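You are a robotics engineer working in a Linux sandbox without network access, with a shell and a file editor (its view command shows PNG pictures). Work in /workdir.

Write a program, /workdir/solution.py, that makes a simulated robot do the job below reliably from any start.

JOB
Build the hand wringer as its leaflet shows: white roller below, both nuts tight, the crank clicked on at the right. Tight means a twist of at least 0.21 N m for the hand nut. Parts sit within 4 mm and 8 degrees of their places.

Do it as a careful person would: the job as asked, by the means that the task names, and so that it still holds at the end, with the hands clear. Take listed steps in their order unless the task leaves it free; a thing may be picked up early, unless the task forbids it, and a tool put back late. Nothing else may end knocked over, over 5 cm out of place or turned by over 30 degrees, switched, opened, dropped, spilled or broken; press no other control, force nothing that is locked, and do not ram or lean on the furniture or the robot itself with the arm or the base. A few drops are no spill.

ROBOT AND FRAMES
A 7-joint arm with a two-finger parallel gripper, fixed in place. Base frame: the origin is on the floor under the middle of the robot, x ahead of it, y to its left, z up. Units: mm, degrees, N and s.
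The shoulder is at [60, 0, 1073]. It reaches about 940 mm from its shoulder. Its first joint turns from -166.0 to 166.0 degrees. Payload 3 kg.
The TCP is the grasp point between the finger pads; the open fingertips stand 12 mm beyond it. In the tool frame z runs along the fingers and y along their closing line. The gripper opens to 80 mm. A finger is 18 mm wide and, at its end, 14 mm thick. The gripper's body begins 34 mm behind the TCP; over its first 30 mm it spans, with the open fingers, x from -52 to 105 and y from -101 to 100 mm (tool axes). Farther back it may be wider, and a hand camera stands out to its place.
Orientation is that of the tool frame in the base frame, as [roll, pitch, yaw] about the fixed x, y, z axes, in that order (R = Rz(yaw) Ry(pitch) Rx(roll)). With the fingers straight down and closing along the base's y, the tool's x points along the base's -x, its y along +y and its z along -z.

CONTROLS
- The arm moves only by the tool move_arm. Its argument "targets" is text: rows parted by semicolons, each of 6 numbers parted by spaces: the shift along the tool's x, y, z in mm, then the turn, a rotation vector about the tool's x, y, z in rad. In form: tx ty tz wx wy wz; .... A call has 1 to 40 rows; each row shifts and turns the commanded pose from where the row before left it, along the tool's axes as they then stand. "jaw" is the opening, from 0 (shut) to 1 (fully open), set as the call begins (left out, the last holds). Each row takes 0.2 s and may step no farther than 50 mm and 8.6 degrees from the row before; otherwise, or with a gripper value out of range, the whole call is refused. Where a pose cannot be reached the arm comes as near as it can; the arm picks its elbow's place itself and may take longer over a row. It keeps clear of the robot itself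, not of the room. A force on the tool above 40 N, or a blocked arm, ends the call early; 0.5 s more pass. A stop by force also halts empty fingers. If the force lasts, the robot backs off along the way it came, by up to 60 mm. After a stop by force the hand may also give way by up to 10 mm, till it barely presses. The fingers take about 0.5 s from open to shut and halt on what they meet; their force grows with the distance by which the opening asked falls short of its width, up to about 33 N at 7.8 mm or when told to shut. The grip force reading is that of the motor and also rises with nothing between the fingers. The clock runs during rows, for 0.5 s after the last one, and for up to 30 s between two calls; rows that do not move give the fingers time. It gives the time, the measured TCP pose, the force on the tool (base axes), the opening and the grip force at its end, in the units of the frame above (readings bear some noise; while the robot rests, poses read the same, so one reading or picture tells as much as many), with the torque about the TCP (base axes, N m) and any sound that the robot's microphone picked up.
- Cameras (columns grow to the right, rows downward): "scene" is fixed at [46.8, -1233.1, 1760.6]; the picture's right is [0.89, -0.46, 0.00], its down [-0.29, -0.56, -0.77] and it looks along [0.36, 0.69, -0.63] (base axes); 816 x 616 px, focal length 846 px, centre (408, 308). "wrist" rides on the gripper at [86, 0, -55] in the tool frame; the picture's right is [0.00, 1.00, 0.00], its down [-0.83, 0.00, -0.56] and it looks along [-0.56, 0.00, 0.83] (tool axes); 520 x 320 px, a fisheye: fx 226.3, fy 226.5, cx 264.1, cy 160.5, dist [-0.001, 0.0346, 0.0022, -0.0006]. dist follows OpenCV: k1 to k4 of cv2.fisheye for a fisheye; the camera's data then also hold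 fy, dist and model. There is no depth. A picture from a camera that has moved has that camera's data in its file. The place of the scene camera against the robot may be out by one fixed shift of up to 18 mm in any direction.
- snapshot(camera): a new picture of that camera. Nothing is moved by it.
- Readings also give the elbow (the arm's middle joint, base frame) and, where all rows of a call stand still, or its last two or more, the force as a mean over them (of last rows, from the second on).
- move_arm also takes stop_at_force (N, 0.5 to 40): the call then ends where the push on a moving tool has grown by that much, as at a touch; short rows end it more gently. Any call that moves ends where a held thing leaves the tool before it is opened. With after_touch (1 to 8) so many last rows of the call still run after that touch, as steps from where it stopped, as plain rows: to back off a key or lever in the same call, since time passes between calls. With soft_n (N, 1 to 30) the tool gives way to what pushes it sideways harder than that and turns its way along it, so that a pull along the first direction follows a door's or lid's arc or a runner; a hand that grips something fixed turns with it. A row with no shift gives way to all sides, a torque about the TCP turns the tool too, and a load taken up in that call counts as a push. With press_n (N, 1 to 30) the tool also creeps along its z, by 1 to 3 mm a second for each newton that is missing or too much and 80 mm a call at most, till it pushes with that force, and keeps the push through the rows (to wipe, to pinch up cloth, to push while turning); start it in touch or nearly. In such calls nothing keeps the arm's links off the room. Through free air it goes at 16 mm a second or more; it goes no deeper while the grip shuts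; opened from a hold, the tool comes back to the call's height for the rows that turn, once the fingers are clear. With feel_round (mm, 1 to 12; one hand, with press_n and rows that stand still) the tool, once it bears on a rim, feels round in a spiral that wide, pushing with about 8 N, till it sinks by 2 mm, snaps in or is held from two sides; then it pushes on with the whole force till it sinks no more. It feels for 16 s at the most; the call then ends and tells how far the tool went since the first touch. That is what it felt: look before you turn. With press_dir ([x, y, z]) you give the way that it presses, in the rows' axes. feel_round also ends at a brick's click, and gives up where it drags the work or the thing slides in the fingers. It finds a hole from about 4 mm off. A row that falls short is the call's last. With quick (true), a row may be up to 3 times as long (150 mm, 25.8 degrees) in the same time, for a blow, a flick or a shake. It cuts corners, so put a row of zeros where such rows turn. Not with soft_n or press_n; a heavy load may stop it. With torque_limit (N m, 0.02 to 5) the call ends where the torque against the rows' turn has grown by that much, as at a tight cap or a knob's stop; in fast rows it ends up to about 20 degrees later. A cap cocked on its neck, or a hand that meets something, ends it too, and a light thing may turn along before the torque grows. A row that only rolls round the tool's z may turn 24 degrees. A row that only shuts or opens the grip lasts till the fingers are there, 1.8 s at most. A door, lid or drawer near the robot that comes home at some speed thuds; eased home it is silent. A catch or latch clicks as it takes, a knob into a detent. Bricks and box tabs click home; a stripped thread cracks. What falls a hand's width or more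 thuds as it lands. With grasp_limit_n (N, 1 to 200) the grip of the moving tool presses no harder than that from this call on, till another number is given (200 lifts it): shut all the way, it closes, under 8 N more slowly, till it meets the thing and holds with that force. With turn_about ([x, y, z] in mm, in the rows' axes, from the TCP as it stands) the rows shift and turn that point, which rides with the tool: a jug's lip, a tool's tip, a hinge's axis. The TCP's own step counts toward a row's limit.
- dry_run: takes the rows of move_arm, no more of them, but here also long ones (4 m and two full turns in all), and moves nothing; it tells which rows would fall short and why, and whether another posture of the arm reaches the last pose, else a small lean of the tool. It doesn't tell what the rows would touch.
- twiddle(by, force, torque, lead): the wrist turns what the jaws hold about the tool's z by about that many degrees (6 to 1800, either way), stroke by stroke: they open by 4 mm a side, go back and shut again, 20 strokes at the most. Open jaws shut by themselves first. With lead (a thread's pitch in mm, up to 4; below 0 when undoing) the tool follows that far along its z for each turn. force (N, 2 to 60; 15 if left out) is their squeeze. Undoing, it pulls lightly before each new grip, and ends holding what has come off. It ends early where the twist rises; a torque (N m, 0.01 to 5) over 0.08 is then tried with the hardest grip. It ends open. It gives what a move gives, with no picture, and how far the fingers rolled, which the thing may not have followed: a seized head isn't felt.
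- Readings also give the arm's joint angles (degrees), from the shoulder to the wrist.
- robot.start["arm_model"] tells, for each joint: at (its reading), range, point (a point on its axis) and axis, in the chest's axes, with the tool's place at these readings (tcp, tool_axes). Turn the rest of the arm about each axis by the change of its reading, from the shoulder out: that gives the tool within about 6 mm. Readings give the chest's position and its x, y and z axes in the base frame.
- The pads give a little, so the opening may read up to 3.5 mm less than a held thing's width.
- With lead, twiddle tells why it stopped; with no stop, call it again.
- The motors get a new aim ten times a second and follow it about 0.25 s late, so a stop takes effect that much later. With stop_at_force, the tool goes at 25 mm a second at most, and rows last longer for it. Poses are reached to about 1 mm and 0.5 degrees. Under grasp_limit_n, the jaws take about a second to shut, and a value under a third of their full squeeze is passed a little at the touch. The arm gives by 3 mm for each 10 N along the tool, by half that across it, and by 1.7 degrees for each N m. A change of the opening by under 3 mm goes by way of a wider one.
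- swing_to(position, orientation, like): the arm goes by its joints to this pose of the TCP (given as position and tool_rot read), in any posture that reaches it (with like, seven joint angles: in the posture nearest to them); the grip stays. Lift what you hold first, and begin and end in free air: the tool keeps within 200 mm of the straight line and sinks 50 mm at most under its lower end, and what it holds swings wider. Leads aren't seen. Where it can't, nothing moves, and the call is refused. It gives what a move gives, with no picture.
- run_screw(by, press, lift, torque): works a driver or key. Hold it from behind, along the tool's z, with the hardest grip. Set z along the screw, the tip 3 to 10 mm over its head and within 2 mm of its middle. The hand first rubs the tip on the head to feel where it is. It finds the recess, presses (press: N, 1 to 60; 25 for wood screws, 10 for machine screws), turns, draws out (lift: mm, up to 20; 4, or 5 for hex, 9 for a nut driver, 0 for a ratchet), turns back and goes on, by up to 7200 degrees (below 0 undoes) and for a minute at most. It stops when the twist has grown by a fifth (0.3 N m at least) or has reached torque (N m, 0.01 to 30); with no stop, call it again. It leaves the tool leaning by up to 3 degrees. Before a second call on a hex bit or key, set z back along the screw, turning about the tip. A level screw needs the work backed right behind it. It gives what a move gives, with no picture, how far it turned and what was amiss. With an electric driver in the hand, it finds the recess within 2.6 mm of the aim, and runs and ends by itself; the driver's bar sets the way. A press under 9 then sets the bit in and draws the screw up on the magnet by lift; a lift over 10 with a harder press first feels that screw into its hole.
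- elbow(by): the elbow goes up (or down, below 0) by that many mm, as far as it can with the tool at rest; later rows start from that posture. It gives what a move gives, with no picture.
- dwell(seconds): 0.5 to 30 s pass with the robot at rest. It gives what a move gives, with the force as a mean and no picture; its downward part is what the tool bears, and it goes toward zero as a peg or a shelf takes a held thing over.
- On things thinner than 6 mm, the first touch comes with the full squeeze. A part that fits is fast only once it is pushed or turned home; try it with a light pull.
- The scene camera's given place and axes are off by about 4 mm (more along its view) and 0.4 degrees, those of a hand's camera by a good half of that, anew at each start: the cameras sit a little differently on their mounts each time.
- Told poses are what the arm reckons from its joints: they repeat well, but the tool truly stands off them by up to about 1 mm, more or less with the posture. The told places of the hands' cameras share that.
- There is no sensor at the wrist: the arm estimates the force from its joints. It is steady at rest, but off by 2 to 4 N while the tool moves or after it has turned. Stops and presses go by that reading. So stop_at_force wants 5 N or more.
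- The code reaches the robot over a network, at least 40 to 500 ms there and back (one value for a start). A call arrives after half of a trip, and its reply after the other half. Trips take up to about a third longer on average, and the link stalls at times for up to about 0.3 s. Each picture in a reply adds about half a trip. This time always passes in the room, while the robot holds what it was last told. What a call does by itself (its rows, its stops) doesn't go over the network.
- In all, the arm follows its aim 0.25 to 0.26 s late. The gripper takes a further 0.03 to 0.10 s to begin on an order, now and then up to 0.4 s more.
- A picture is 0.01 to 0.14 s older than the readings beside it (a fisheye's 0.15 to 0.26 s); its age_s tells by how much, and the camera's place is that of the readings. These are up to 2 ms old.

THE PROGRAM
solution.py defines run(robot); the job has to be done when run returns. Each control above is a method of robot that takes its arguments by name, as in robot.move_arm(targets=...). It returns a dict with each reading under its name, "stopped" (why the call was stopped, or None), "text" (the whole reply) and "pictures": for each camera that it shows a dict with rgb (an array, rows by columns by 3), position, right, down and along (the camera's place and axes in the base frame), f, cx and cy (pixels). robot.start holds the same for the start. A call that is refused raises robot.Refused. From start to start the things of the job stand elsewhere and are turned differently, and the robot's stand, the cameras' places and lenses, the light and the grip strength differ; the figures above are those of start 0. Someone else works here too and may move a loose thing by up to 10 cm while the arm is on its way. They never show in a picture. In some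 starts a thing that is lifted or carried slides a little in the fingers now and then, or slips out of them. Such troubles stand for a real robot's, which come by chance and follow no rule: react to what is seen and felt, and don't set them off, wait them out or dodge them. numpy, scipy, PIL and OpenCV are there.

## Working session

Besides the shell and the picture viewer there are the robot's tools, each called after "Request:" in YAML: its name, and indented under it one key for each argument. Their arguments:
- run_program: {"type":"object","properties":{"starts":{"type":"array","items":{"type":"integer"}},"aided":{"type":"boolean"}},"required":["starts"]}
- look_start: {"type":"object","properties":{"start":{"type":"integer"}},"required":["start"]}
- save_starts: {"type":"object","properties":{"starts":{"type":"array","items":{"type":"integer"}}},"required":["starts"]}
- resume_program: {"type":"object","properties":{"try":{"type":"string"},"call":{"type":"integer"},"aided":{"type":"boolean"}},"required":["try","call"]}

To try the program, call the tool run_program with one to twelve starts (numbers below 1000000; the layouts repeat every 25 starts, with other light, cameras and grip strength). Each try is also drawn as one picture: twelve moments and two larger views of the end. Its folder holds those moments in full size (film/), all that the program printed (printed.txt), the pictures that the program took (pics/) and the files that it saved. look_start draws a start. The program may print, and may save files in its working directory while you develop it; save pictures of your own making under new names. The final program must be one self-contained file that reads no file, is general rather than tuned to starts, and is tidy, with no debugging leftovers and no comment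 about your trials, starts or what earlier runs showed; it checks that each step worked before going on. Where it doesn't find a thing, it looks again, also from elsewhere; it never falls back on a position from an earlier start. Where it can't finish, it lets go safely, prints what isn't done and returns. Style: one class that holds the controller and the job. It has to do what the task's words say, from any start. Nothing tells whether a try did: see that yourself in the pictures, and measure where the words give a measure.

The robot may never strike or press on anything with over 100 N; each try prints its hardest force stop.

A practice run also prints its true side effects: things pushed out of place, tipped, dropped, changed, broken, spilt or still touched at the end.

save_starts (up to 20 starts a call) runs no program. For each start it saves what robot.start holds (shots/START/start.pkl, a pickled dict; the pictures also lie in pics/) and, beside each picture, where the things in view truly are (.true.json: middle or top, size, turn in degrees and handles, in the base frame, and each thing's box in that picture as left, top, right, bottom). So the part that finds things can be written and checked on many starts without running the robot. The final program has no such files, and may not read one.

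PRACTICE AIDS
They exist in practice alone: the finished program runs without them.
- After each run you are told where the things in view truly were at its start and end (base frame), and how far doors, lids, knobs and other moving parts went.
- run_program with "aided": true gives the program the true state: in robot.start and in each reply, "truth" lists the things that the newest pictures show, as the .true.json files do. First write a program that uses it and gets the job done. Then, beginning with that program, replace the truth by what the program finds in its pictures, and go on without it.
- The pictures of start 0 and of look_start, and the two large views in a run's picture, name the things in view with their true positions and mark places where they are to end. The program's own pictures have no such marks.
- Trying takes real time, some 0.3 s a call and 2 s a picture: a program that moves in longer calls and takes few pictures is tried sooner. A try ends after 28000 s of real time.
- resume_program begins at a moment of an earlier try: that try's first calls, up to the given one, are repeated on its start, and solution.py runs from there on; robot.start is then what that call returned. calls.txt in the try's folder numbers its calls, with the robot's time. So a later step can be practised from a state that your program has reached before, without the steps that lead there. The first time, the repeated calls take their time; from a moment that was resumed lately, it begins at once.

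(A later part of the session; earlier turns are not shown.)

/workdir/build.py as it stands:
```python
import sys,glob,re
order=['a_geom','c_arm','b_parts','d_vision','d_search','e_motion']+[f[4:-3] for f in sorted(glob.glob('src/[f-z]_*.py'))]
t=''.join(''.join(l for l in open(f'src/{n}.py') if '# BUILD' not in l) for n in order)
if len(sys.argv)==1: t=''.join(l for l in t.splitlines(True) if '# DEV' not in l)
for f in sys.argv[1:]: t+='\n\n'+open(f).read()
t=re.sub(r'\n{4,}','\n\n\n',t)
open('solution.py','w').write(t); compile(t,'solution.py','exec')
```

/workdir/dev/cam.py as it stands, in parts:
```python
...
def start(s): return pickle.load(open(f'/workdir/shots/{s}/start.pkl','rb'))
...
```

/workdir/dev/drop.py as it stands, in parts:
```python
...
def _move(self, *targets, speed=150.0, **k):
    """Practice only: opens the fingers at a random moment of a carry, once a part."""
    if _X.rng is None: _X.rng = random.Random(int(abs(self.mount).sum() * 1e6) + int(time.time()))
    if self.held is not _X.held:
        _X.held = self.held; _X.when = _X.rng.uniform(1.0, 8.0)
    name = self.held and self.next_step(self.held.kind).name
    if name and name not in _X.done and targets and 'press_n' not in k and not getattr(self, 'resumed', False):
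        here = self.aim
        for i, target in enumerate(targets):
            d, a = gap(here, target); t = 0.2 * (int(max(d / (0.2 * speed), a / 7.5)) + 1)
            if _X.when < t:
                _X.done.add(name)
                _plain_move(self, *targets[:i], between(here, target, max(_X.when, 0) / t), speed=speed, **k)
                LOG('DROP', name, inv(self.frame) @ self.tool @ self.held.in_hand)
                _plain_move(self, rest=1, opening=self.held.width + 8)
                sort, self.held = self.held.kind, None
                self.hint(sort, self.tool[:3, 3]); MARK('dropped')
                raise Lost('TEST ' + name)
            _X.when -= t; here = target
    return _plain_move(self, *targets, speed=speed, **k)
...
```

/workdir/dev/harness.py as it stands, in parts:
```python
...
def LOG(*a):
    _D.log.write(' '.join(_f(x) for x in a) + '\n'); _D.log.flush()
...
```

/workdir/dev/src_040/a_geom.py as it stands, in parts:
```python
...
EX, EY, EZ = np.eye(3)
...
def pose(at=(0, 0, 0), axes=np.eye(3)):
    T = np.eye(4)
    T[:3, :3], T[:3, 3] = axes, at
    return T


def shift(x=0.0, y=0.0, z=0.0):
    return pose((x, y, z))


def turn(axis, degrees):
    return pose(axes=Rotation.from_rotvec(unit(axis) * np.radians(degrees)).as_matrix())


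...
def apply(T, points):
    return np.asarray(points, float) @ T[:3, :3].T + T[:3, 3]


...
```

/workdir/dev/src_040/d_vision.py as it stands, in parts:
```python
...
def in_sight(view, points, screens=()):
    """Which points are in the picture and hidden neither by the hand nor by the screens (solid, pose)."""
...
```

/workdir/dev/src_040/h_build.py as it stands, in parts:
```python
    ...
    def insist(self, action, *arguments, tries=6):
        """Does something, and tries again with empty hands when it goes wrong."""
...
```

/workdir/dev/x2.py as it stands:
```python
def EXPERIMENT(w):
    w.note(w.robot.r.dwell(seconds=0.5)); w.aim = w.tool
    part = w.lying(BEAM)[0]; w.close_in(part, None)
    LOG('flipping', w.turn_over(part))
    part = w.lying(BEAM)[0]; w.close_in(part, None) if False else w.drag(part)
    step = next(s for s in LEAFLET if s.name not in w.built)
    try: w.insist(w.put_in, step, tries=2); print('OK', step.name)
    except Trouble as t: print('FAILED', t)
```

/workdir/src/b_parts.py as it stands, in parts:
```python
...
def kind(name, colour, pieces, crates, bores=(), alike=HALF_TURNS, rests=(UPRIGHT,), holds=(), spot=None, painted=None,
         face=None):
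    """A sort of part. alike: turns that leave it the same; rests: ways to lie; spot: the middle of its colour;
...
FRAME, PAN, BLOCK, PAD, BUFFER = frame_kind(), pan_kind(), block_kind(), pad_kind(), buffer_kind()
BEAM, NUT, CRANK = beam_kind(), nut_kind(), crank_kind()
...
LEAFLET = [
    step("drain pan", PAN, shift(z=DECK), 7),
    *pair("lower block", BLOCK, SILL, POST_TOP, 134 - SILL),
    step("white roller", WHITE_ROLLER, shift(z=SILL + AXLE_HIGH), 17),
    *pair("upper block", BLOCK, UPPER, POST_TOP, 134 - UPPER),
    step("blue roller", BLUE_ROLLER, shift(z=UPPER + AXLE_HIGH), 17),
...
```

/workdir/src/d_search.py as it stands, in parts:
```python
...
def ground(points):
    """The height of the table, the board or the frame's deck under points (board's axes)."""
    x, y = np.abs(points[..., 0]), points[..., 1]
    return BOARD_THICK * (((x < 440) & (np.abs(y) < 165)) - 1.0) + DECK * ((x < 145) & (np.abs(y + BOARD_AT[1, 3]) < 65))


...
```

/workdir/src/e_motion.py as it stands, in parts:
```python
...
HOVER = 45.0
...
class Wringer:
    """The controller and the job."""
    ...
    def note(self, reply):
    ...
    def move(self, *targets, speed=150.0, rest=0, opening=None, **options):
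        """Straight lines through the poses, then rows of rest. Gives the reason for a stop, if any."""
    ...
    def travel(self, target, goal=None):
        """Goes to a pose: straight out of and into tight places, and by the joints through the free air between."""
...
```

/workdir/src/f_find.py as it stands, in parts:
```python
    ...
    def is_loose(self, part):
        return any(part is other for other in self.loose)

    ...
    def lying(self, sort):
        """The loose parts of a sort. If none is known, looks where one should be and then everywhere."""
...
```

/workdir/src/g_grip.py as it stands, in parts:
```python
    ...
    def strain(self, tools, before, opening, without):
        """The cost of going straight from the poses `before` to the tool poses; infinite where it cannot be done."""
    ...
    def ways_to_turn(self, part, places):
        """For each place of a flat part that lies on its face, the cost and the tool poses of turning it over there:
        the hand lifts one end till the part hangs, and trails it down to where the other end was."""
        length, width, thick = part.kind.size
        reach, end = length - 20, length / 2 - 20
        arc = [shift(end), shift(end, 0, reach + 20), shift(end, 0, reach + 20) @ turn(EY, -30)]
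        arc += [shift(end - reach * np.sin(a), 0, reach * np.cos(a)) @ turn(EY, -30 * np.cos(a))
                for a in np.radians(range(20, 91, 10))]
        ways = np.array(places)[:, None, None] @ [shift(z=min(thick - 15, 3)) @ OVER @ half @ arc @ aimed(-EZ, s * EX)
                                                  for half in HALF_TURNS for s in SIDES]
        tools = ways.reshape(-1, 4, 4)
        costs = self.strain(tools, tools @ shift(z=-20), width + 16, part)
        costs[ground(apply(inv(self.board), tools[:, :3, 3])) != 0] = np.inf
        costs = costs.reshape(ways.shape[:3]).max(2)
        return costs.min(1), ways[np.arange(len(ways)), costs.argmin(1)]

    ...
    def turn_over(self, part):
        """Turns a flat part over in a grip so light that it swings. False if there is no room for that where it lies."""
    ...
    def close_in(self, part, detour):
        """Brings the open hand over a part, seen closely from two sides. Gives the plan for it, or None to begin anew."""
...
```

```bash
cd /workdir && grep -v "^   c[0-9]* t[0-9]* \(move_ \( \|jaw\|stop\)\|swing\)\|POSTURE\|slide" runs/047_start209/log.txt | cut -c1-140 | head -70
```

```text
 #0 kept top beam [372.0 -64.2 -0.98 0.03 -0.03 87.7] score 0.45 pics [0, 1]
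   face [0.94 0.84]
   last view 0.45 truth off [0.04 0.25 0.29]
plan 4.65 grip [-0.00 0.00 14.5 -180.0 0.00 -180.0] skew [0.00 0.00 0.00] open 76 direct False change 0.38 0.07
turn over top beam 17.91
== MARK turning call 407 cpu 2
   c409 t737 move_ grasp_limit_n=2.50 jaw=0.00 [367.1 -189.2 15.3] F [0.78 1.63 0.30] w 58.00 g 4.80 {'mean force': [1.54, -1.36, 0.13]} 
   c413 t759 move_ grasp_limit_n=200 jaw=0.93 [377.4 80.4 13.6] F [-1.35 0.64 -1.80] w 74.00 {'mean force': [1.54, 0.4, -1.65]} 
flipping True
   face [0.07 0.07]
collect top beam 1 [0.34 0.16 0.16 0.16 0.11 0.35 0.35]
 #1 found top beam [373.3 -44.9 12.6 -179.2 -0.22 87.6] score 0.35 pics [3, 2]
drag top beam [25.0 0.04 -0.00] [373.2 -44.9 24.6 180.0 -0.04 175.0]
   c426 t792 move_ press_n=10 press_dir=[-0.002, -0.003, 1.0] stop_at_force=20 [398.7 -43.9 25.7] F [-0.49 1.05 9.90] w 0.00  
room crank 46.39 46.39
room hand nut 41.85 41.85
collect top beam 1 [0.28 0.28 0.28 0.12 0.04 0.20 0.31]
 #2 found top beam [619.1 -153.2 -6.32 -40.9 29.3 -58.5] score 0.31 pics [5, 4]
 #3 gone top beam [618.6 -153.1 -6.31 -41.3 29.7 -58.8] score 0.02 pics [6]
collect top beam 1 [0.17 0.07 0.01 0.01]
   face [0.11 0.21]
collect top beam 1 [0.31 0.31 0.31 0.45 0.31 0.17 0.19]
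 #4 found top beam [398.2 -43.9 -0.31 0.00 0.04 91.3] score 0.45 pics [7]
 #5 kept top beam [397.9 -43.9 -0.46 0.05 0.12 91.2] score 0.34 pics [9, 10]
   face [0.07 0.03]
   face [0.06 0.04]
   last view 0.26 truth off [-0.39 -0.49 -0.40]
plan 3.86 grip [-0.00 0.00 13.8 -180.0 0.00 -180.0] skew [0.00 0.00 0.00] open 76 direct True change 13.68 178.19
turn over top beam 12.64
== MARK turning call 453 cpu 45
   c455 t865 move_ grasp_limit_n=2.50 jaw=0.00 [394.8 81.4 14.9] F [-0.49 1.48 1.70] w 58.00 g 4.10 {'mean force': [1.31, -1.04, 1.53]} 
   c458 t881 move_ grasp_limit_n=200 jaw=0.93 [399.0 -78.6 230.3] F [0.57 0.71 0.80] w 74.20 {'mean force': [0.37, -0.79, 0.73]} 
TROUBLE the arm met something (stopped in row 7: the force on the tool passed its limit at 40 N (the readings are from after the stop); the 
 #6 frame frame [0.49 0.70 0.02 0.00 -0.00 0.03] score 0.42 L1014 pics [11]
 #7 frame frame [0.02 -0.10 0.02 -0.00 -0.00 -0.02] score 0.44 L2256 pics [11, 12]
 #8 frame frame [-0.03 -0.09 -0.00 0.00 0.00 -0.03] score 0.42 L2183 pics [11, 13]
room crank 46.39 46.39
room hand nut 41.85 41.85
collect blue roller 0 []
collect white roller 0 []
collect drain pan 0 []
collect buffer 0 []
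collect crank 1 [0.40 0.11 0.00 0.00]
 #9 found crank [214.8 -111.6 -0.27 -0.01 -0.00 -28.8] score 0.40 pics [14, 15]
collect bearing block 0 []
collect pressure pad 0 []
collect hand nut 2 [0.00 0.00 0.43 0.28 0.09 0.09 0.06 0.09 0.09 0.05 0.27 0.23 0.11 0.03 0.05 0.04 0.03]
 #10 found hand nut [296.4 47.7 0.21 -0.01 0.01 -3.50] score 0.43 pics [14, 15]
 #11 found hand nut [182.8 -1.99 0.26 -0.00 0.01 13.0] score 0.28 pics [14, 16]
collect top beam 1 [0.64 0.65 0.11 0.19 0.20]
 #12 found top beam [448.7 -138.4 -2.97 10.8 -2.16 100.7] score 0.65 pics [15, 14]
 #13 kept top beam [448.5 -138.1 -2.60 10.9 -1.98 100.6] score 0.51 pics [20, 21]
   face [0.94 0.81]
   last view 0.53 truth off [-0.34 0.29 -0.09]
plan 8.56 grip [0.10 -0.00 14.6 180.0 0.00 180.0] skew [0.00 0.00 0.00] open 76 direct True change 0.54 0.22
 #14 held top beam [451.1 -137.9 41.7 10.9 -1.92 100.7] score 0.61 pics [22]
 #15 held top beam [-0.36 0.31 198.5 -0.00 -0.03 -180.0] score 0.48 pics [23]
== MARK lined call 523 cpu 73
offset [0.57 -0.06 0.77]
offset [0.57 -0.06 0.77]
offset [0.57 -0.06 0.77]
 #16 held top beam [0.03 -0.10 158.6 0.09 0.01 -179.9] score 0.44 pics [24]
 #17 built top beam [0.24 -0.42 158.0 0.02 -0.06 0.03] score 0.56 pics [25]
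  truth top beam [1.13 0.27 165.6] 0 45.00 [901.0, 915.0]
```

```bash
cd /workdir && grep "^   c4\(1[0-2]\|5[6-9]\|6[0-3]\) " runs/047_start209/log.txt | cut -c1-200; cd dev; python sn.py 047 2 p4 p5 p7 p8
```

```text
   c410 t745 move_  [367.3 -189.4 304.4] F [-0.21 1.63 -2.80] w 58.00  
   c411 t754 move_  [376.2 51.2 134.0] F [-1.13 2.26 -1.40] w 58.00  
   c412 t758 move_  [377.4 80.4 13.5] F [-1.20 0.92 -1.70] w 58.00  
   c456 t874 move_  [395.1 81.5 304.3] F [-0.71 0.85 -0.60] w 58.00  
   c457 t879 move_  [399.2 -78.5 229.8] F [-0.07 1.06 0.90] w 47.20 {'stopped': 'stopped in row 26: the held thing left the tool; the commanded pose is now the measured one', 'stopped in row 26': 'the
   c458 t881 move_ grasp_limit_n=200 jaw=0.93 [399.0 -78.6 230.3] F [0.57 0.71 0.80] w 74.20 {'mean force': [0.37, -0.79, 0.73]} 
   c459 t882 move_  [399.0 -97.6 271.5] F [0.14 1.41 -0.50] w 74.20  
   c460 t883 move_ jaw=1.00 [399.1 -97.6 271.4] F [-0.14 1.84 -0.50] w 80.00 {'mean force': [1.34, -1.2, -0.42]} 
   c461 t885 move_  [385.1 -41.4 252.2] F [-2.54 0.56 4.30] w 80.00 {'stopped': 'stopped in row 7: the force on the tool passed its limit at 40 N (the readings are from after the stop); the commanded 
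   c462 t887 move_  [386.3 -41.8 311.3] F [0.21 0.35 0.30] w 80.00 {'heard': 'thud', 'stops so far': '1, the hardest at 40 N'} 
   c463 t889 move_  [178.9 -30.8 336.3] F [-0.35 1.34 0.30] w 80.00 {'stops so far': '1, the hardest at 40 N'} 
```

View /workdir/v/sn.png

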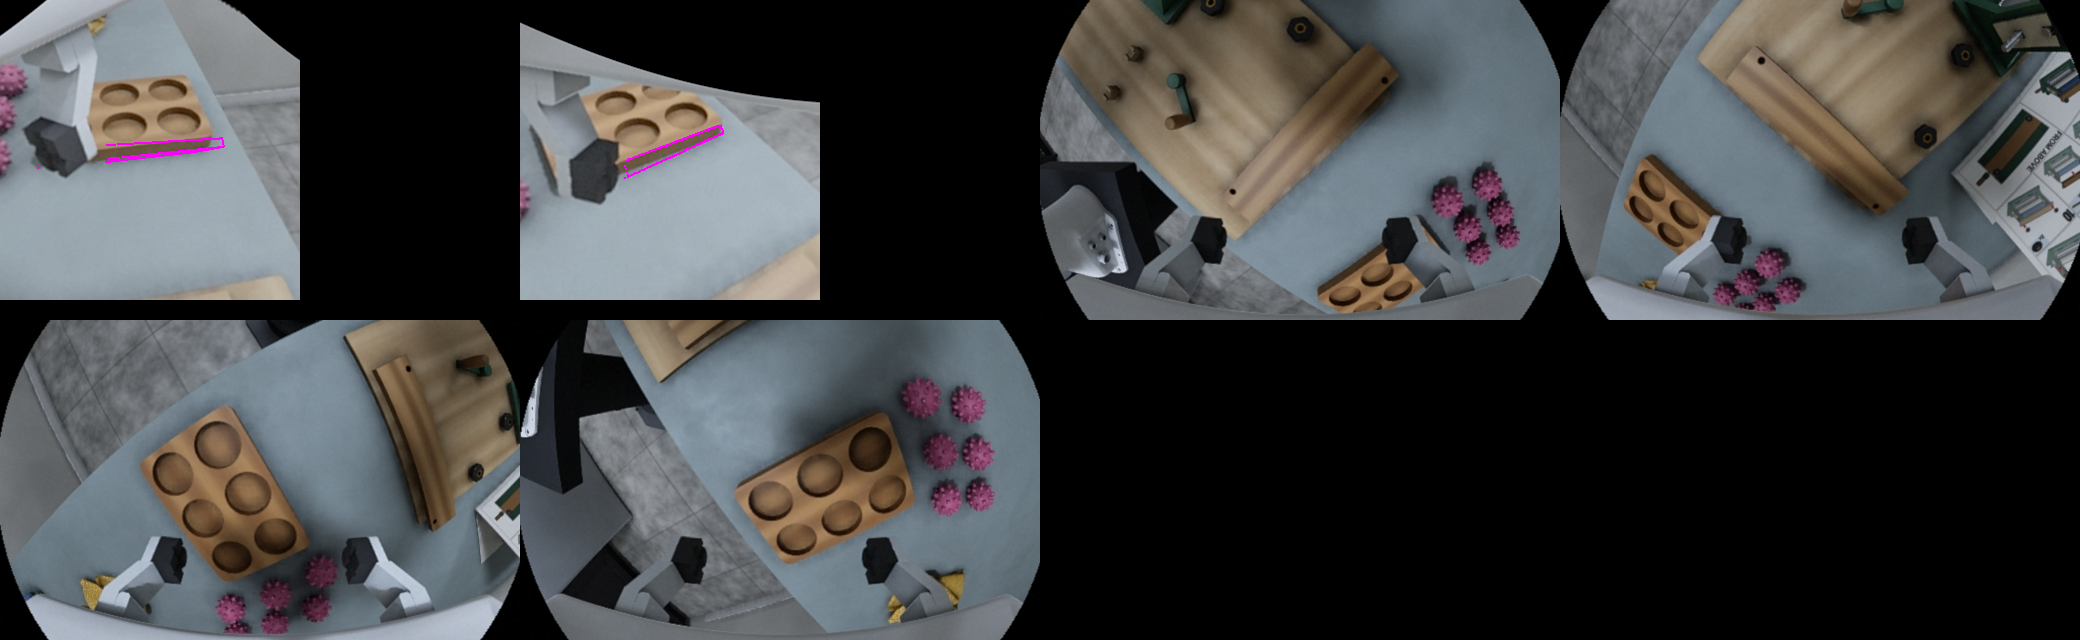

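```bash
cd /workdir && python - <<'E'
import sys,re; sys.path.insert(0,'/workdir/dev'); from sub import sub
sub('g_grip','reach, end = length - 20, length / 2 - 20','reach, end = length - 27, length / 2 - 27',
'grasp_limit_n=2.5)','grasp_limit_n=2.5 if part.kind is PAN else 7)')
sub('f_find','''            found[-1].score *= 0.85
''','''            core = apply(found[-1].pose, sort.core)
            found[-1].score *= 0.85 * np.mean([in_sight(view, core) for view in views])
''')
E
python build.py dev/harness.py dev/x2.py; echo /workdir/runs/033_start209/state_391.pkl > resume.txt
```

```text
(no output)
```

Request:
resume_program:
  try: "033_start209"
  call: 391
  aided: true

```text
start 209: the program ran to its end; ended at 756 s after 25 calls; force stops 1, the hardest at 52 N; side effects: wr beam is still touched; picture: runs/048_start209/film.png
truly, at the start (base frame, mm): drain pan middle [763.0, -28.0, 752.0], turned -135.0 degrees; bearing block middle [651.0, 83.0, 762.0], turned 128.0 degrees; bearing block middle [590.0, 31.0, 762.0], turned 142.0 degrees; bearing block middle [750.0, 58.0, 762.0], turned -152.0 degrees; bearing block middle [619.0, 200.0, 762.0], turned -104.0 degrees; pressure pad middle [832.0, 120.0, 750.0], turned 152.0 degrees; buffer middle [454.0, 91.0, 740.0], turned -142.0 degrees; pressure pad middle [869.0, -25.0, 748.0], turned 173.0 degrees; buffer middle [746.0, 166.0, 752.0], turned -161.0 degrees; drive roller middle [432.0, -139.0, 765.0], turned -45.0 degrees; top roller middle [388.0, -77.0, 765.0], turned -45.0 degrees; top beam middle [224.0, -439.0, 749.0], turned -47.0 degrees; hand nut middle [403.0, -349.0, 750.0], turned -155.0 degrees; hand nut middle [358.0, -465.0, 750.0], turned -50.0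 degrees; crank middle [276.0, -302.0, 771.0], turned -164.0 degrees; wringer board middle [473.0, -162.0, 747.0], turned -135.0 degrees
truly, at the end (base frame, mm): drain pan middle [532.0, -222.0, 766.0], turned 45.0 degrees; bearing block middle [445.0, -311.0, 807.0], turned -135.0 degrees; bearing block middle [621.0, -134.0, 807.0], turned -135.0 degrees; bearing block middle [621.0, -134.0, 848.0], turned -135.0 degrees; bearing block middle [444.0, -310.0, 848.0], turned 45.0 degrees; pressure pad middle [444.0, -311.0, 881.0], turned 45.0 degrees; buffer middle [443.0, -311.0, 890.0], turned -116.0 degrees; pressure pad middle [622.0, -134.0, 881.0], turned 45.0 degrees; buffer middle [622.0, -134.0, 890.0], turned -26.0 degrees; drive roller middle [523.0, -232.0, 820.0], turned -45.0 degrees; top roller middle [533.0, -222.0, 861.0], turned 135.0 degrees; top beam middle [183.0, -431.0, 884.0], turned 115.0 degrees; hand nut middle [403.0, -349.0, 750.0], turned -155.0 degrees; hand nut middle [358.0, -465.0, 750.0], turned -50.0 degrees; crank middle [276.0, -302.0, 771.0], turned -164.0 degrees; dryer ball middle [121.0, -702.0, 756.0], turned 139.0 degrees
CRASH ^^^^^^^^^^^^^
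  File "solution.py", line 1149, in swing
    raise Upset(f"the arm met something ({stopped})")
<run_path>.Upset: the arm met something (stopped in row 6: the force on the tool passed its limit at 52 N (the readings are from after the stop); the commanded pose is now the measured one)
```

```bash
cd /workdir && grep -v "^   c[0-9]* t[0-9]* \(move_ \( \|jaw\|stop\)\|swing\)\|POSTURE\|slide" runs/048_start209/log.txt | cut -c1-140 | head -50
```

```text
 #0 kept top beam [372.1 -64.1 -1.05 0.03 -0.05 87.7] score 0.42 pics [0, 1]
   face [0.93 0.83]
   last view 0.44 truth off [-0.01 0.15 0.35]
plan 4.65 grip [-0.00 0.00 14.5 -180.0 0.00 -180.0] skew [0.00 0.00 0.00] open 76 direct False change 0.28 0.11
turn over top beam 17.71
== MARK turning call 407 cpu 1
   c409 t736 move_ grasp_limit_n=7 jaw=0.00 [367.5 -182.0 15.2] F [1.13 0.28 0.10] w 58.00 g 8.80 {'mean force': [-0.61, -0.35, 0.51]} 
   c412 t752 move_ grasp_limit_n=200 jaw=0.93 [373.7 -21.8 224.7] F [1.06 0.78 -0.90] w 73.60 {'mean force': [-0.45, -1.11, -0.75]} 
flipping True
Traceback (most recent call last):
  File "solution.py", line 2105, in run
    (globals().get('EXPERIMENT') or Wringer.work)(w)
    ~~~~~~~~~~~~~~~~~~~~~~~~~~~~~~~~~~~~~~~~~~~~~^^^
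  File "solution.py", line 2116, in EXPERIMENT
    part = w.lying(BEAM)[0]; w.close_in(part, None) if False else w.drag(part)
           ~~~~~~~^^^^^^
  File "solution.py", line 1379, in lying
    self.follow_hint(other)
    ~~~~~~~~~~~~~~~~^^^^^^^
  File "solution.py", line 1359, in follow_hint
    for doubtful in self.look_round(sort, point, distance)[:2]:
                    ~~~~~~~~~~~~~~~^^^^^^^^^^^^^^^^^^^^^^^
  File "solution.py", line 1368, in look_round
    views = [self.look_at(point, distance + 50 * sort.long, lean=18)]
             ~~~~~~~~~~~~^^^^^^^^^^^^^^^^^^^^^^^^^^^^^^^^^^^^^^^^^^^
  File "solution.py", line 1202, in look_at
    self.travel(tools[best], joints[best])
    ~~~~~~~~~~~^^^^^^^^^^^^^^^^^^^^^^^^^^^
  File "solution.py", line 1137, in travel
    self.swing(start, stop, gate if stop is goal else None)
    ~~~~~~~~~~^^^^^^^^^^^^^^^^^^^^^^^^^^^^^^^^^^^^^^^^^^^^^
  File "solution.py", line 1149, in swing
    raise Upset(f"the arm met something ({stopped})")
<run_path>.Upset: the arm met something (stopped in row 6: the force on the tool passed its limit at 52 N (the readings are from after the s
```

```bash
cd /workdir && grep "^   c41[0-5] " runs/048_start209/log.txt | cut -c1-220; cat > dev/x3.py <<'E'
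def EXPERIMENT(w):
    w.note(w.robot.r.dwell(seconds=0.5)); w.aim = start = w.tool
    def say():
        r = w.robot.snapshot(camera='scene'); LOG([(apply(inv(w.frame), t['centre']), t['tilt'], t['foot_top_z']) for t in r['truth'] if 'beam' in t['name']])
    F = pose(start[:3, 3], (w.frame @ turn(EZ, 87.7))[:3, :3])
    at = lambda x, z, p: F @ shift(x, 0, z) @ turn(EY, p) @ inv(F) @ start
    for z in (100, 200, 283): w.move(at(0, z, 0), speed=40); say()
    w.move(at(0, 283, 30), speed=40); say()
    for a in (10, 20, 30, 40, 50, 70, 90):
        w.move(at(263 * np.sin(np.radians(a)), 263 * np.cos(np.radians(a)), 30 * np.cos(np.radians(a))), speed=40); say()
E
python build.py dev/harness.py dev/x3.py; sed -n 408,412p runs/048_start209/calls.txt
```

```text
   c410 t745 move_  [367.9 -181.5 299.6] F [0.85 0.00 -1.90] w 58.00  
   c411 t751 move_  [373.7 -21.5 224.8] F [0.92 1.34 0.50] w 47.20 {'stopped': 'stopped in row 25: the held thing left the tool; the commanded pose is now the measured one', 'stopped in row 25': 'the held thing left the 
   c412 t752 move_ grasp_limit_n=200 jaw=0.93 [373.7 -21.8 224.7] F [1.06 0.78 -0.90] w 73.60 {'mean force': [-0.45, -1.11, -0.75]} 
   c413 t753 move_  [374.6 -3.76 266.1] F [1.27 -0.42 -0.20] w 73.60  
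   c414 t754 move_ jaw=1.00 [374.7 -3.76 266.3] F [0.99 -0.28 0.30] w 79.60 {'mean force': [-0.98, -0.44, 0.21]} 
   c415 t756 move_  [384.2 -40.9 241.7] F [-0.71 -0.00 0.60] w 79.60 {'stopped': 'stopped in row 6: the force on the tool passed its limit at 52 N (the readings are from after the stop); the commanded pose is now the mea
408 729.9 s swing_to
409 732.3 s move_arm
410 736.2 s move_arm
411 745.0 s move_arm
412 750.6 s move_arm
```

Request:
resume_program:
  try: "048_start209"
  call: 410
  aided: true

```text
start 209: the program ran to its end; ended at 766 s after 23 calls; force stops 0; side effects: wr beam is still touched; picture: runs/049_start209/film.png
truly, at the start (base frame, mm): drain pan middle [763.0, -28.0, 752.0], turned -135.0 degrees; bearing block middle [651.0, 83.0, 762.0], turned 128.0 degrees; bearing block middle [590.0, 31.0, 762.0], turned 142.0 degrees; bearing block middle [750.0, 58.0, 762.0], turned -152.0 degrees; bearing block middle [619.0, 200.0, 762.0], turned -104.0 degrees; pressure pad middle [832.0, 120.0, 750.0], turned 152.0 degrees; buffer middle [454.0, 91.0, 740.0], turned -142.0 degrees; pressure pad middle [869.0, -25.0, 748.0], turned 173.0 degrees; buffer middle [746.0, 166.0, 752.0], turned -161.0 degrees; drive roller middle [432.0, -139.0, 765.0], turned -45.0 degrees; top roller middle [388.0, -77.0, 765.0], turned -45.0 degrees; top beam middle [224.0, -439.0, 749.0], turned -47.0 degrees; hand nut middle [403.0, -349.0, 750.0], turned -155.0 degrees; hand nut middle [358.0, -465.0, 750.0], turned -50.0 degrees; crank middle [276.0, -302.0, 771.0], turned -164.0 degrees; wringer board middle [473.0, -162.0, 747.0], turned -135.0 degrees
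truly, at the end (base frame, mm): bearing block middle [445.0, -311.0, 807.0], turned -135.0 degrees; bearing block middle [444.0, -310.0, 848.0], turned 45.0 degrees; drive roller middle [523.0, -232.0, 820.0], turned -45.0 degrees; top beam middle [234.0, -450.0, 759.0], turned 133.0 degrees; hand nut middle [403.0, -349.0, 750.0], turned -155.0 degrees; hand nut middle [358.0, -465.0, 750.0], turned -50.0 degrees; crank middle [276.0, -302.0, 771.0], turned -164.0 degrees; dryer ball middle [121.0, -702.0, 756.0], turned 139.0 degrees; dryer ball middle [147.0, -786.0, 756.0], turned -80.0 degrees; wringer leaflet middle [634.0, -431.0, 863.0], turned -130.0 degrees; wringer frame middle [533.0, -222.0, 835.0], turned -135.0 degrees; wringer board middle [473.0, -162.0, 747.0], turned -135.0 degrees
```

```bash
cd /workdir && cut -c1-150 runs/049_start209/log.txt; python - <<'E'
import cv2,glob,numpy as np
f=sorted(glob.glob('/workdir/runs/049_start209/pics/*scene.png'))[-9:-3]
ims=[cv2.resize(cv2.imread(x),None,fx=.6,fy=.6) for x in f]
cv2.imwrite('/workdir/v/a.png',np.vstack([np.hstack(ims[:3]),np.hstack(ims[3:])]))
E
```

```text
   c392 t740 move_  [367.8 -182.4 115.6] F [0.57 -0.85 -0.90] w 58.00  
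[(array([372.1 , -73.89,  60.3 ]), 22, [742.0, 864.0])]
   c394 t744 move_  [367.4 -182.6 215.5] F [0.07 -1.63 1.00] w 58.00  
[(array([ 370.74, -110.7 ,  113.27]), 49, [742.0, 971.0])]
   c396 t747 move_  [367.5 -182.1 297.7] F [0.42 0.29 -2.90] w 58.00  
[(array([ 367.98, -163.07,  171.24]), 76, [771.0, 1056.0])]
   c398 t749 move_  [367.5 -182.1 298.4] F [1.77 -1.06 -2.70] w 57.60  
[(array([ 366.6 , -219.64,  175.2 ]), 101, [774.0, 1062.0])]
   c400 t751 move_  [369.1 -135.5 273.5] F [1.48 -0.63 -2.10] w 58.00  
[(array([ 367.26, -166.59,  149.24]), 99, [748.0, 1037.0])]
   c402 t753 move_  [371.3 -90.8 263.8] F [0.36 1.20 3.70] w 58.00  
[(array([ 369.35, -131.94,  142.26]), 103, [742.0, 1028.0])]
   c404 t755 move_  [372.4 -49.8 244.3] F [2.19 1.20 4.70] w 58.00  
[(array([ 370.04, -108.6 ,  135.28]), 113, [742.0, 1015.0])]
   c406 t757 move_  [373.4 -15.5 213.3] F [-0.43 0.28 -0.90] w 58.00  
[(array([369.32, -96.57, 121.29]), 126, [742.0, 986.0])]
   c408 t759 move_  [375.6 19.4 184.6] F [-0.00 0.71 -0.90] w 58.00  
[(array([371.42, -77.46, 106.3 ]), 135, [742.0, 956.0])]
   c410 t762 move_  [377.6 64.9 104.9] F [0.42 -0.42 -0.80] w 58.00  
[(array([373.5 , -55.51,  64.31]), 156, [742.0, 871.0])]
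   c412 t766 move_  [378.3 80.9 15.3] F [0.92 -1.63 -0.60] w 58.00  
[(array([372.76, -49.11,  16.32]), 176, [742.0, 776.0])]
```

View /workdir/v/a.png

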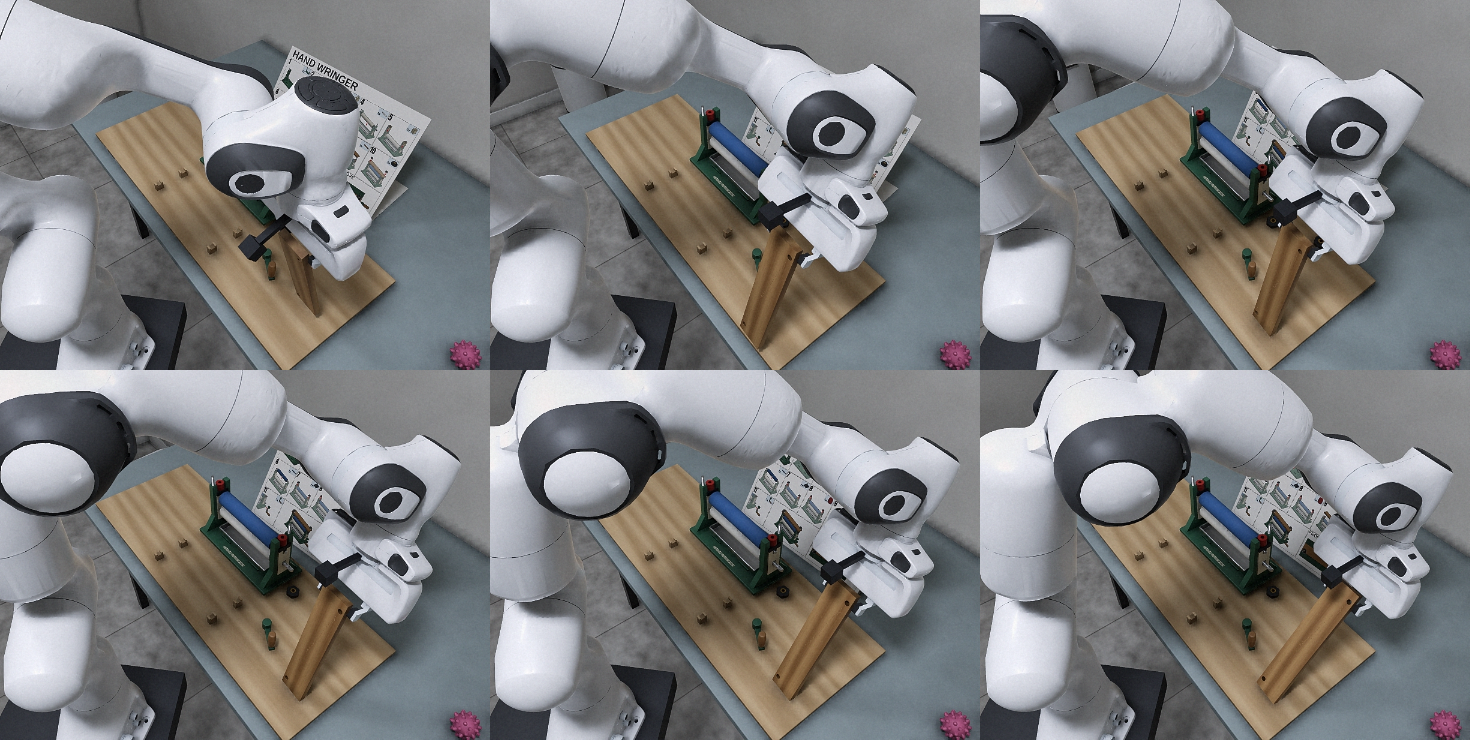

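```bash
cd /workdir && python - <<'E'
import sys,re; sys.path.insert(0,'/workdir/dev'); from sub import sub
sub('g_grip','''        if abs(self.width - part.kind.size[1]) < 3:
            self.move(*others, speed=40)
        self.move(rest=3, opening=opening, grasp_limit_n=200)
        self.move(self.aim @ shift(z=-HOVER))
''','''        for tool in others:
            if abs(self.width - part.kind.size[1]) > 3 or self.move(tool, speed=40):
                break
        self.move(rest=3, opening=80, grasp_limit_n=200)
        self.move(self.aim @ shift(z=-100))
''','''        opening = part.kind.size[1] + 16
        self.move(rest=1, opening=opening)
        self.travel(first''','''        self.move(rest=1, opening=80)
        self.travel(first''','tools @ shift(z=-20), width + 16, part)','tools @ shift(z=-20), 80, part)','length, width, thick = part.kind.size','length, _, thick = part.kind.size',
'shift(end - reach * np.sin(a), 0, reach * np.cos(a))','shift(end - (reach + 6) * np.sin(a), 0, (reach + 6) * np.cos(a))')
E
cat > dev/x2.py <<'E'
def EXPERIMENT(w):
    w.note(w.robot.r.dwell(seconds=0.5)); w.aim = w.tool
    for k in range(6):
        part = w.lying(BEAM)[0]; w.close_in(part, None)
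        if w.is_loose(part) and not w.turn_over(part): break
E
python build.py dev/harness.py dev/x2.py
```

```text
(no output)
```

Request:
resume_program:
  try: "033_start209"
  call: 391
  aided: true

```text
start 209: the program ran to its end; ended at 726 s after 14 calls; force stops 0; side effects: none; picture: runs/050_start209/film.png
truly, at the start (base frame, mm): drain pan middle [763.0, -28.0, 752.0], turned -135.0 degrees; bearing block middle [651.0, 83.0, 762.0], turned 128.0 degrees; bearing block middle [590.0, 31.0, 762.0], turned 142.0 degrees; bearing block middle [750.0, 58.0, 762.0], turned -152.0 degrees; bearing block middle [619.0, 200.0, 762.0], turned -104.0 degrees; pressure pad middle [832.0, 120.0, 750.0], turned 152.0 degrees; buffer middle [454.0, 91.0, 740.0], turned -142.0 degrees; pressure pad middle [869.0, -25.0, 748.0], turned 173.0 degrees; buffer middle [746.0, 166.0, 752.0], turned -161.0 degrees; drive roller middle [432.0, -139.0, 765.0], turned -45.0 degrees; top roller middle [388.0, -77.0, 765.0], turned -45.0 degrees; top beam middle [224.0, -439.0, 749.0], turned -47.0 degrees; hand nut middle [403.0, -349.0, 750.0], turned -155.0 degrees; hand nut middle [358.0, -465.0, 750.0], turned -50.0 degrees; crank middle [276.0, -302.0, 771.0], turned -164.0 degrees; wringer board middle [473.0, -162.0, 747.0], turned -135.0 degrees
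truly, at the end (base frame, mm): drain pan middle [532.0, -222.0, 766.0], turned 45.0 degrees; bearing block middle [445.0, -311.0, 807.0], turned -135.0 degrees; bearing block middle [444.0, -310.0, 848.0], turned 45.0 degrees; drive roller middle [523.0, -232.0, 820.0], turned -45.0 degrees; top beam middle [224.0, -439.0, 749.0], turned -47.0 degrees; hand nut middle [403.0, -349.0, 750.0], turned -155.0 degrees; hand nut middle [358.0, -465.0, 750.0], turned -50.0 degrees; crank middle [276.0, -302.0, 771.0], turned -164.0 degrees; dryer ball middle [121.0, -702.0, 756.0], turned 139.0 degrees; ball holder middle [-50.0, -629.0, 742.0], turned -135.0 degrees; dryer ball middle [147.0, -786.0, 756.0], turned -80.0 degrees; dryer ball middle [63.0, -767.0, 756.0], turned 92.0 degrees; wringer board middle [473.0, -162.0, 747.0], turned -135.0 degrees; wringer frame middle [533.0, -222.0, 835.0], turned -135.0 degrees; wringer leaflet middle [634.0, -431.0, 863.0], turned -130.0 degrees; dryer ball middle [87.0, -848.0, 756.0], turned -127.0 degrees
```

```bash
cd /workdir && grep "found\|turn over\|grasp_limit_n=200\|left the tool\|limit at\|Error" runs/050_start209/log.txt | cut -c1-130 | head -50
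```

```text
turn over top beam inf
```

```bash
cd /workdir && python - <<'E'
import sys,re; sys.path.insert(0,'/workdir/dev'); from sub import sub
sub('g_grip','''        costs = self.strain(tools, tools @ shift(z=-20), 80, part)
        costs[ground(apply(inv(self.board), tools[:, :3, 3])) != 0] = np.inf
        costs = costs.reshape(ways.shape[:3]).max(2)
''','''        costs = self.strain(tools, tools @ shift(z=-20), 80, part).reshape(ways.shape[:3]).max(2)
        costs[ground(apply(inv(self.board), ways[:, :, 0, :3, 3])) != 0] = np.inf
''')
E
python build.py dev/harness.py dev/x2.py
```

```text
(no output)
```

Request:
resume_program:
  try: "033_start209"
  call: 391
  aided: true

```text
start 209: the program ran to its end; ended at 985 s after 125 calls; force stops 0; side effects: none; picture: runs/051_start209/film.png
truly, at the start (base frame, mm): drain pan middle [763.0, -28.0, 752.0], turned -135.0 degrees; bearing block middle [651.0, 83.0, 762.0], turned 128.0 degrees; bearing block middle [590.0, 31.0, 762.0], turned 142.0 degrees; bearing block middle [750.0, 58.0, 762.0], turned -152.0 degrees; bearing block middle [619.0, 200.0, 762.0], turned -104.0 degrees; pressure pad middle [832.0, 120.0, 750.0], turned 152.0 degrees; buffer middle [454.0, 91.0, 740.0], turned -142.0 degrees; pressure pad middle [869.0, -25.0, 748.0], turned 173.0 degrees; buffer middle [746.0, 166.0, 752.0], turned -161.0 degrees; drive roller middle [432.0, -139.0, 765.0], turned -45.0 degrees; top roller middle [388.0, -77.0, 765.0], turned -45.0 degrees; top beam middle [224.0, -439.0, 749.0], turned -47.0 degrees; hand nut middle [403.0, -349.0, 750.0], turned -155.0 degrees; hand nut middle [358.0, -465.0, 750.0], turned -50.0 degrees; crank middle [276.0,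 -302.0, 771.0], turned -164.0 degrees; wringer board middle [473.0, -162.0, 747.0], turned -135.0 degrees
truly, at the end (base frame, mm): drain pan middle [532.0, -222.0, 766.0], turned 45.0 degrees; bearing block middle [445.0, -311.0, 807.0], turned -135.0 degrees; bearing block middle [444.0, -310.0, 848.0], turned 45.0 degrees; drive roller middle [523.0, -232.0, 820.0], turned -45.0 degrees; top roller middle [533.0, -222.0, 861.0], turned 135.0 degrees; top beam middle [232.0, -475.0, 749.0], turned -54.0 degrees; hand nut middle [403.0, -349.0, 750.0], turned -155.0 degrees; hand nut middle [358.0, -465.0, 750.0], turned -50.0 degrees; crank middle [276.0, -302.0, 771.0], turned -164.0 degrees; dryer ball middle [121.0, -702.0, 756.0], turned 139.0 degrees; dryer ball middle [147.0, -786.0, 756.0], turned -80.0 degrees; ball holder middle [-50.0, -629.0, 742.0], turned -135.0 degrees; dryer ball middle [63.0, -767.0, 756.0], turned 92.0 degrees; wringer frame middle [533.0, -222.0, 835.0], turned -135.0 degrees; wringer leaflet middle [634.0, -431.0, 863.0], turned -130.0 degrees; wringer board middle [473.0, -162.0, 747.0], turned -135.0 degrees
```

```bash
cd /workdir && grep "found\|turn over\|grasp_limit_n=200\|left the tool\|limit at\|Error" runs/051_start209/log.txt | cut -c1-130 | head -50
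```

```text
turn over top beam 17.36
   c420 t764 move_ grasp_limit_n=200 jaw=1.00 [378.3 86.9 15.5] F [0.42 0.85 -0.60] w 80.00 {'mean force': [0.39, -0.8, -0.49]} 
 #1 found top beam [374.4 -38.1 13.5 178.4 -0.03 -92.2] score 0.36 pics [3, 2]
turn over top beam 19.88
   c444 t822 move_  [371.4 -91.8 221.5] F [0.07 -0.78 0.20] w 47.80 {'stopped': 'stopped in row 6: the held thing left the tool; t
   c445 t824 move_ grasp_limit_n=200 jaw=1.00 [371.5 -91.8 221.6] F [0.07 -0.64 0.60] w 79.80 {'mean force': [-0.46, 0.36, 0.56]} 
 #3 found top beam [370.6 -110.3 -0.63 0.36 0.28 87.8] score 0.33 pics [7, 6]
turn over top beam 29.92
   c475 t892 move_ grasp_limit_n=200 jaw=1.00 [376.2 39.6 15.0] F [0.36 -0.92 1.60] w 80.00 {'mean force': [-0.98, 0.5, 1.48]} 
 #5 found top beam [372.2 -85.1 -0.63 0.04 0.01 88.1] score 0.31 pics [11, 10]
turn over top beam 21.57
   c500 t952 move_  [373.2 -22.9 209.7] F [0.85 1.27 0.10] w 47.80 {'stopped': 'stopped in row 3: the held thing left the tool; th
   c501 t953 move_ grasp_limit_n=200 jaw=1.00 [373.3 -23.2 209.9] F [0.28 0.85 0.80] w 80.00 {'mean force': [0.29, -0.93, 0.61]} 
 #7 found top beam [391.8 -33.6 -0.35 -0.28 0.07 80.5] score 0.32 pics [15, 14]
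turn over top beam inf
```

```bash
cd /workdir && python - <<'E'
import sys,re; sys.path.insert(0,'/workdir/dev'); from sub import sub
s=open('src/g_grip.py').read()
a=s.index('        arc += [shift(end - (reach'); b=s.index('        ways = np.array(places)')
s=s[:a]+'''        arc += [shift(end) @ turn(EY, -a) @ shift(z=reach + 3) @ turn(EY, a - np.interp(a, (0, 40, 90), (30, 55, 0)))
                for a in range(20, 91, 10)]
'''+s[b:]
open('src/g_grip.py','w').write(s)
sub('g_grip','min(thick - 15, 3)','min(thick - 13.5, 3)')
E
python build.py dev/harness.py dev/x2.py
```

```text
(no output)
```

Request:
resume_program:
  try: "033_start209"
  call: 391
  aided: true

```text
start 209: the program ran to its end; ended at 799 s after 44 calls; force stops 0; side effects: none; picture: runs/052_start209/film.png
truly, at the start (base frame, mm): drain pan middle [763.0, -28.0, 752.0], turned -135.0 degrees; bearing block middle [651.0, 83.0, 762.0], turned 128.0 degrees; bearing block middle [590.0, 31.0, 762.0], turned 142.0 degrees; bearing block middle [750.0, 58.0, 762.0], turned -152.0 degrees; bearing block middle [619.0, 200.0, 762.0], turned -104.0 degrees; pressure pad middle [832.0, 120.0, 750.0], turned 152.0 degrees; buffer middle [454.0, 91.0, 740.0], turned -142.0 degrees; pressure pad middle [869.0, -25.0, 748.0], turned 173.0 degrees; buffer middle [746.0, 166.0, 752.0], turned -161.0 degrees; drive roller middle [432.0, -139.0, 765.0], turned -45.0 degrees; top roller middle [388.0, -77.0, 765.0], turned -45.0 degrees; top beam middle [224.0, -439.0, 749.0], turned -47.0 degrees; hand nut middle [403.0, -349.0, 750.0], turned -155.0 degrees; hand nut middle [358.0, -465.0, 750.0], turned -50.0 degrees; crank middle [276.0, -302.0, 771.0], turned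 -164.0 degrees; wringer board middle [473.0, -162.0, 747.0], turned -135.0 degrees
truly, at the end (base frame, mm): drain pan middle [532.0, -222.0, 766.0], turned 45.0 degrees; bearing block middle [445.0, -311.0, 807.0], turned -135.0 degrees; bearing block middle [621.0, -134.0, 807.0], turned -135.0 degrees; drive roller middle [523.0, -232.0, 820.0], turned -45.0 degrees; top beam middle [236.0, -452.0, 749.0], turned 133.0 degrees; hand nut middle [403.0, -349.0, 750.0], turned -155.0 degrees; hand nut middle [358.0, -465.0, 750.0], turned -50.0 degrees; crank middle [276.0, -302.0, 771.0], turned -164.0 degrees; dryer ball middle [121.0, -702.0, 756.0], turned 139.0 degrees; ball holder middle [-50.0, -629.0, 742.0], turned -135.0 degrees; dryer ball middle [147.0, -786.0, 756.0], turned -80.0 degrees; dryer ball middle [63.0, -767.0, 756.0], turned 92.0 degrees; wringer frame middle [533.0, -222.0, 835.0], turned -135.0 degrees; wringer board middle [473.0, -162.0, 747.0], turned -135.0 degrees; wringer leaflet middle [634.0, -431.0, 863.0], turned -130.0 degrees; dryer ball middle [87.0, -848.0, 756.0], turned -127.0 degrees
```

```bash
cd /workdir && grep "found\|face\|turn over\|grasp_limit_n=200\|left the tool\|limit at\|Error" runs/052_start209/log.txt | cut -c1-100 | head -60
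```

```text
   face [0.95 0.83]
turn over top beam 20.01
   c420 t764 move_ grasp_limit_n=200 jaw=1.00 [378.1 83.8 15.1] F [-0.00 0.14 -2.40] w 80.00 {'mean 
   face [0.09 0.08]
 #1 found top beam [373.4 -46.7 13.3 -178.6 -0.06 87.5] score 0.36 pics [3, 2]
   face [0.06 0.03]
turn over top beam inf
turn over top beam inf
```

```bash
cd /workdir && cat > dev/x2.py <<'E'
_real_face, _real_turn, _turns = shows_face, Wringer.turn_over, [0]
def shows_face(*a):
    value = _real_face(*a)
    return value if _turns[0] >= 3 else 0
def _turn(self, part):
    done = _real_turn(self, part); _turns[0] += done; return done
Wringer.turn_over = _turn
def EXPERIMENT(w):
    w.note(w.robot.r.dwell(seconds=0.5)); w.aim = w.tool
    step = next(s for s in LEAFLET if s.name not in w.built)
    try: w.insist(w.put_in, step, tries=2); print('OK', step.name)
    except Trouble as t: print('FAILED', t)
E
python build.py dev/harness.py dev/x2.py; echo /workdir/runs/033_start212/state_380.pkl > resume.txt
```

```text
(no output)
```

Request:
resume_program:
  try: "033_start212"
  call: 380
  aided: true

```text
start 212: the program ran to its end; ended at 1218 s after 187 calls; force stops 0; side effects: none; picture: runs/053_start212/film.png
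truly, at the start (base frame, mm): drain pan middle [278.0, 665.0, 752.0], turned 69.0 degrees; bearing block middle [44.0, 401.0, 756.0], turned -64.0 degrees; bearing block middle [55.0, 665.0, 742.0], turned 57.0 degrees; bearing block middle [237.0, 460.0, 762.0], turned 95.0 degrees; bearing block middle [83.0, 494.0, 762.0], turned 78.0 degrees; pressure pad middle [11.0, 588.0, 755.0], turned -177.0 degrees; buffer middle [100.0, 349.0, 740.0], turned 59.0 degrees; pressure pad middle [112.0, 708.0, 751.0], turned 102.0 degrees; buffer middle [211.0, 238.0, 740.0], turned 51.0 degrees; drive roller middle [351.0, 291.0, 765.0], turned 45.0 degrees; top roller middle [289.0, 247.0, 765.0], turned 45.0 degrees; top beam middle [682.0, -10.0, 746.0], turned 53.0 degrees; hand nut middle [619.0, 286.0, 750.0], turned 160.0 degrees; hand nut middle [691.0, 217.0, 750.0], turned -170.0 degrees; crank middle [623.0, 139.0, 771.0], turned 20.0 degrees; wringer frame middle [434.0, 392.0, 835.0], turned -45.0 degrees
truly, at the end (base frame, mm): drain pan middle [435.0, 391.0, 766.0], turned 135.0 degrees; bearing block middle [346.0, 481.0, 848.0], turned -45.0 degrees; bearing block middle [523.0, 303.0, 848.0], turned -45.0 degrees; bearing block middle [346.0, 480.0, 807.0], turned 134.0 degrees; bearing block middle [523.0, 303.0, 807.0], turned -45.0 degrees; pressure pad middle [346.0, 480.0, 881.0], turned 135.0 degrees; pressure pad middle [523.0, 304.0, 881.0], turned 135.0 degrees; drive roller middle [444.0, 382.0, 820.0], turned 45.0 degrees; top roller middle [434.0, 392.0, 861.0], turned 45.0 degrees; top beam middle [434.0, 392.0, 908.0], turned -45.0 degrees; hand nut middle [619.0, 286.0, 750.0], turned 160.0 degrees; hand nut middle [691.0, 217.0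, 750.0], turned -170.0 degrees; crank middle [623.0, 139.0, 771.0], turned 20.0 degrees; wringer frame middle [434.0, 392.0, 835.0], turned -45.0 degrees; wringer board middle [374.0, 332.0, 747.0], turned -45.0 degrees; wringer leaflet middle [626.0, 491.0, 863.0], turned -48.0 degrees
OK top beam
```

```bash
cd /workdir && grep "found\|face\|turn over\|grasp_limit_n=200\|left the tool\|limit at\|Error\|  truth" runs/053_start212/log.txt | cut -c1-100 | head -60
```

```text
   face [0.94 0.88]
   face [0.94 0.88]
turn over top beam inf
   face [0.94 0.88 0.86]
turn over top beam inf
   face [0.95 0.95]
   face [0.94 0.95]
 #4 found top beam [400.2 -85.6 -0.54 0.76 -0.01 89.6] score 0.48 pics [6, 5]
   face [0.93 0.81]
   face [0.91 0.79]
turn over top beam 0.23
   c437 t913 move_ grasp_limit_n=200 jaw=1.00 [399.7 -233.0 12.5] F [2.12 -0.86 0.00] w 80.20 {'mean
   face [0.11 0.08]
 #6 found top beam [400.0 -102.1 14.0 176.8 -0.05 -90.5] score 0.29 pics [10, 9]
   face [0.06 0.02]
turn over top beam 13.75
   c469 t997 move_ grasp_limit_n=200 jaw=1.00 [399.2 -250.1 13.1] F [0.92 0.35 1.30] w 80.20 {'mean 
   face [0.93 0.92]
   face [0.93 0.92]
 #8 found top beam [399.3 -120.7 -1.13 0.66 -0.12 89.6] score 0.50 pics [14, 13]
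   face [0.95 0.87]
   face [0.94 0.86]
turn over top beam 1.08
   c499 t1072 move_ grasp_limit_n=200 jaw=1.00 [400.2 27.5 13.8] F [-3.11 0.30 0.60] w 80.20 {'mean 
 #10 found top beam [398.9 -102.1 -0.79 0.05 -0.03 89.7] score 0.37 pics [18, 17]
   face [0.07 0.01]
   face [0.05 0.02]
turn over top beam 11.52
   c531 t1150 move_ grasp_limit_n=200 jaw=1.00 [399.1 -249.8 13.1] F [-0.49 -0.07 -1.80] w 80.20 {'m
   face [0.93 0.92]
 #12 found top beam [398.6 -128.7 -0.84 0.77 -0.10 89.9] score 0.50 pics [22, 21]
   face [0.94 0.82]
  truth top beam [0.34 -0.32 165.2] 0 -45.00 [901.0, 915.0]
```

```bash
cd /workdir && rm -rf dev/src_040 && cp -r src dev/src_053 && sed -i 's/sort, self.held = self.held.kind, None/sort, at, self.held = self.held.kind, apply(self.tool @ self.held.in_hand, self.held.kind.spot), None/; s/self.hint(sort, self.tool\[:3, 3\])/self.hint(sort, at)/' dev/drop.py && python build.py dev/harness.py dev/drop.py && python -c "import solution"
```

```text
(no output)
```

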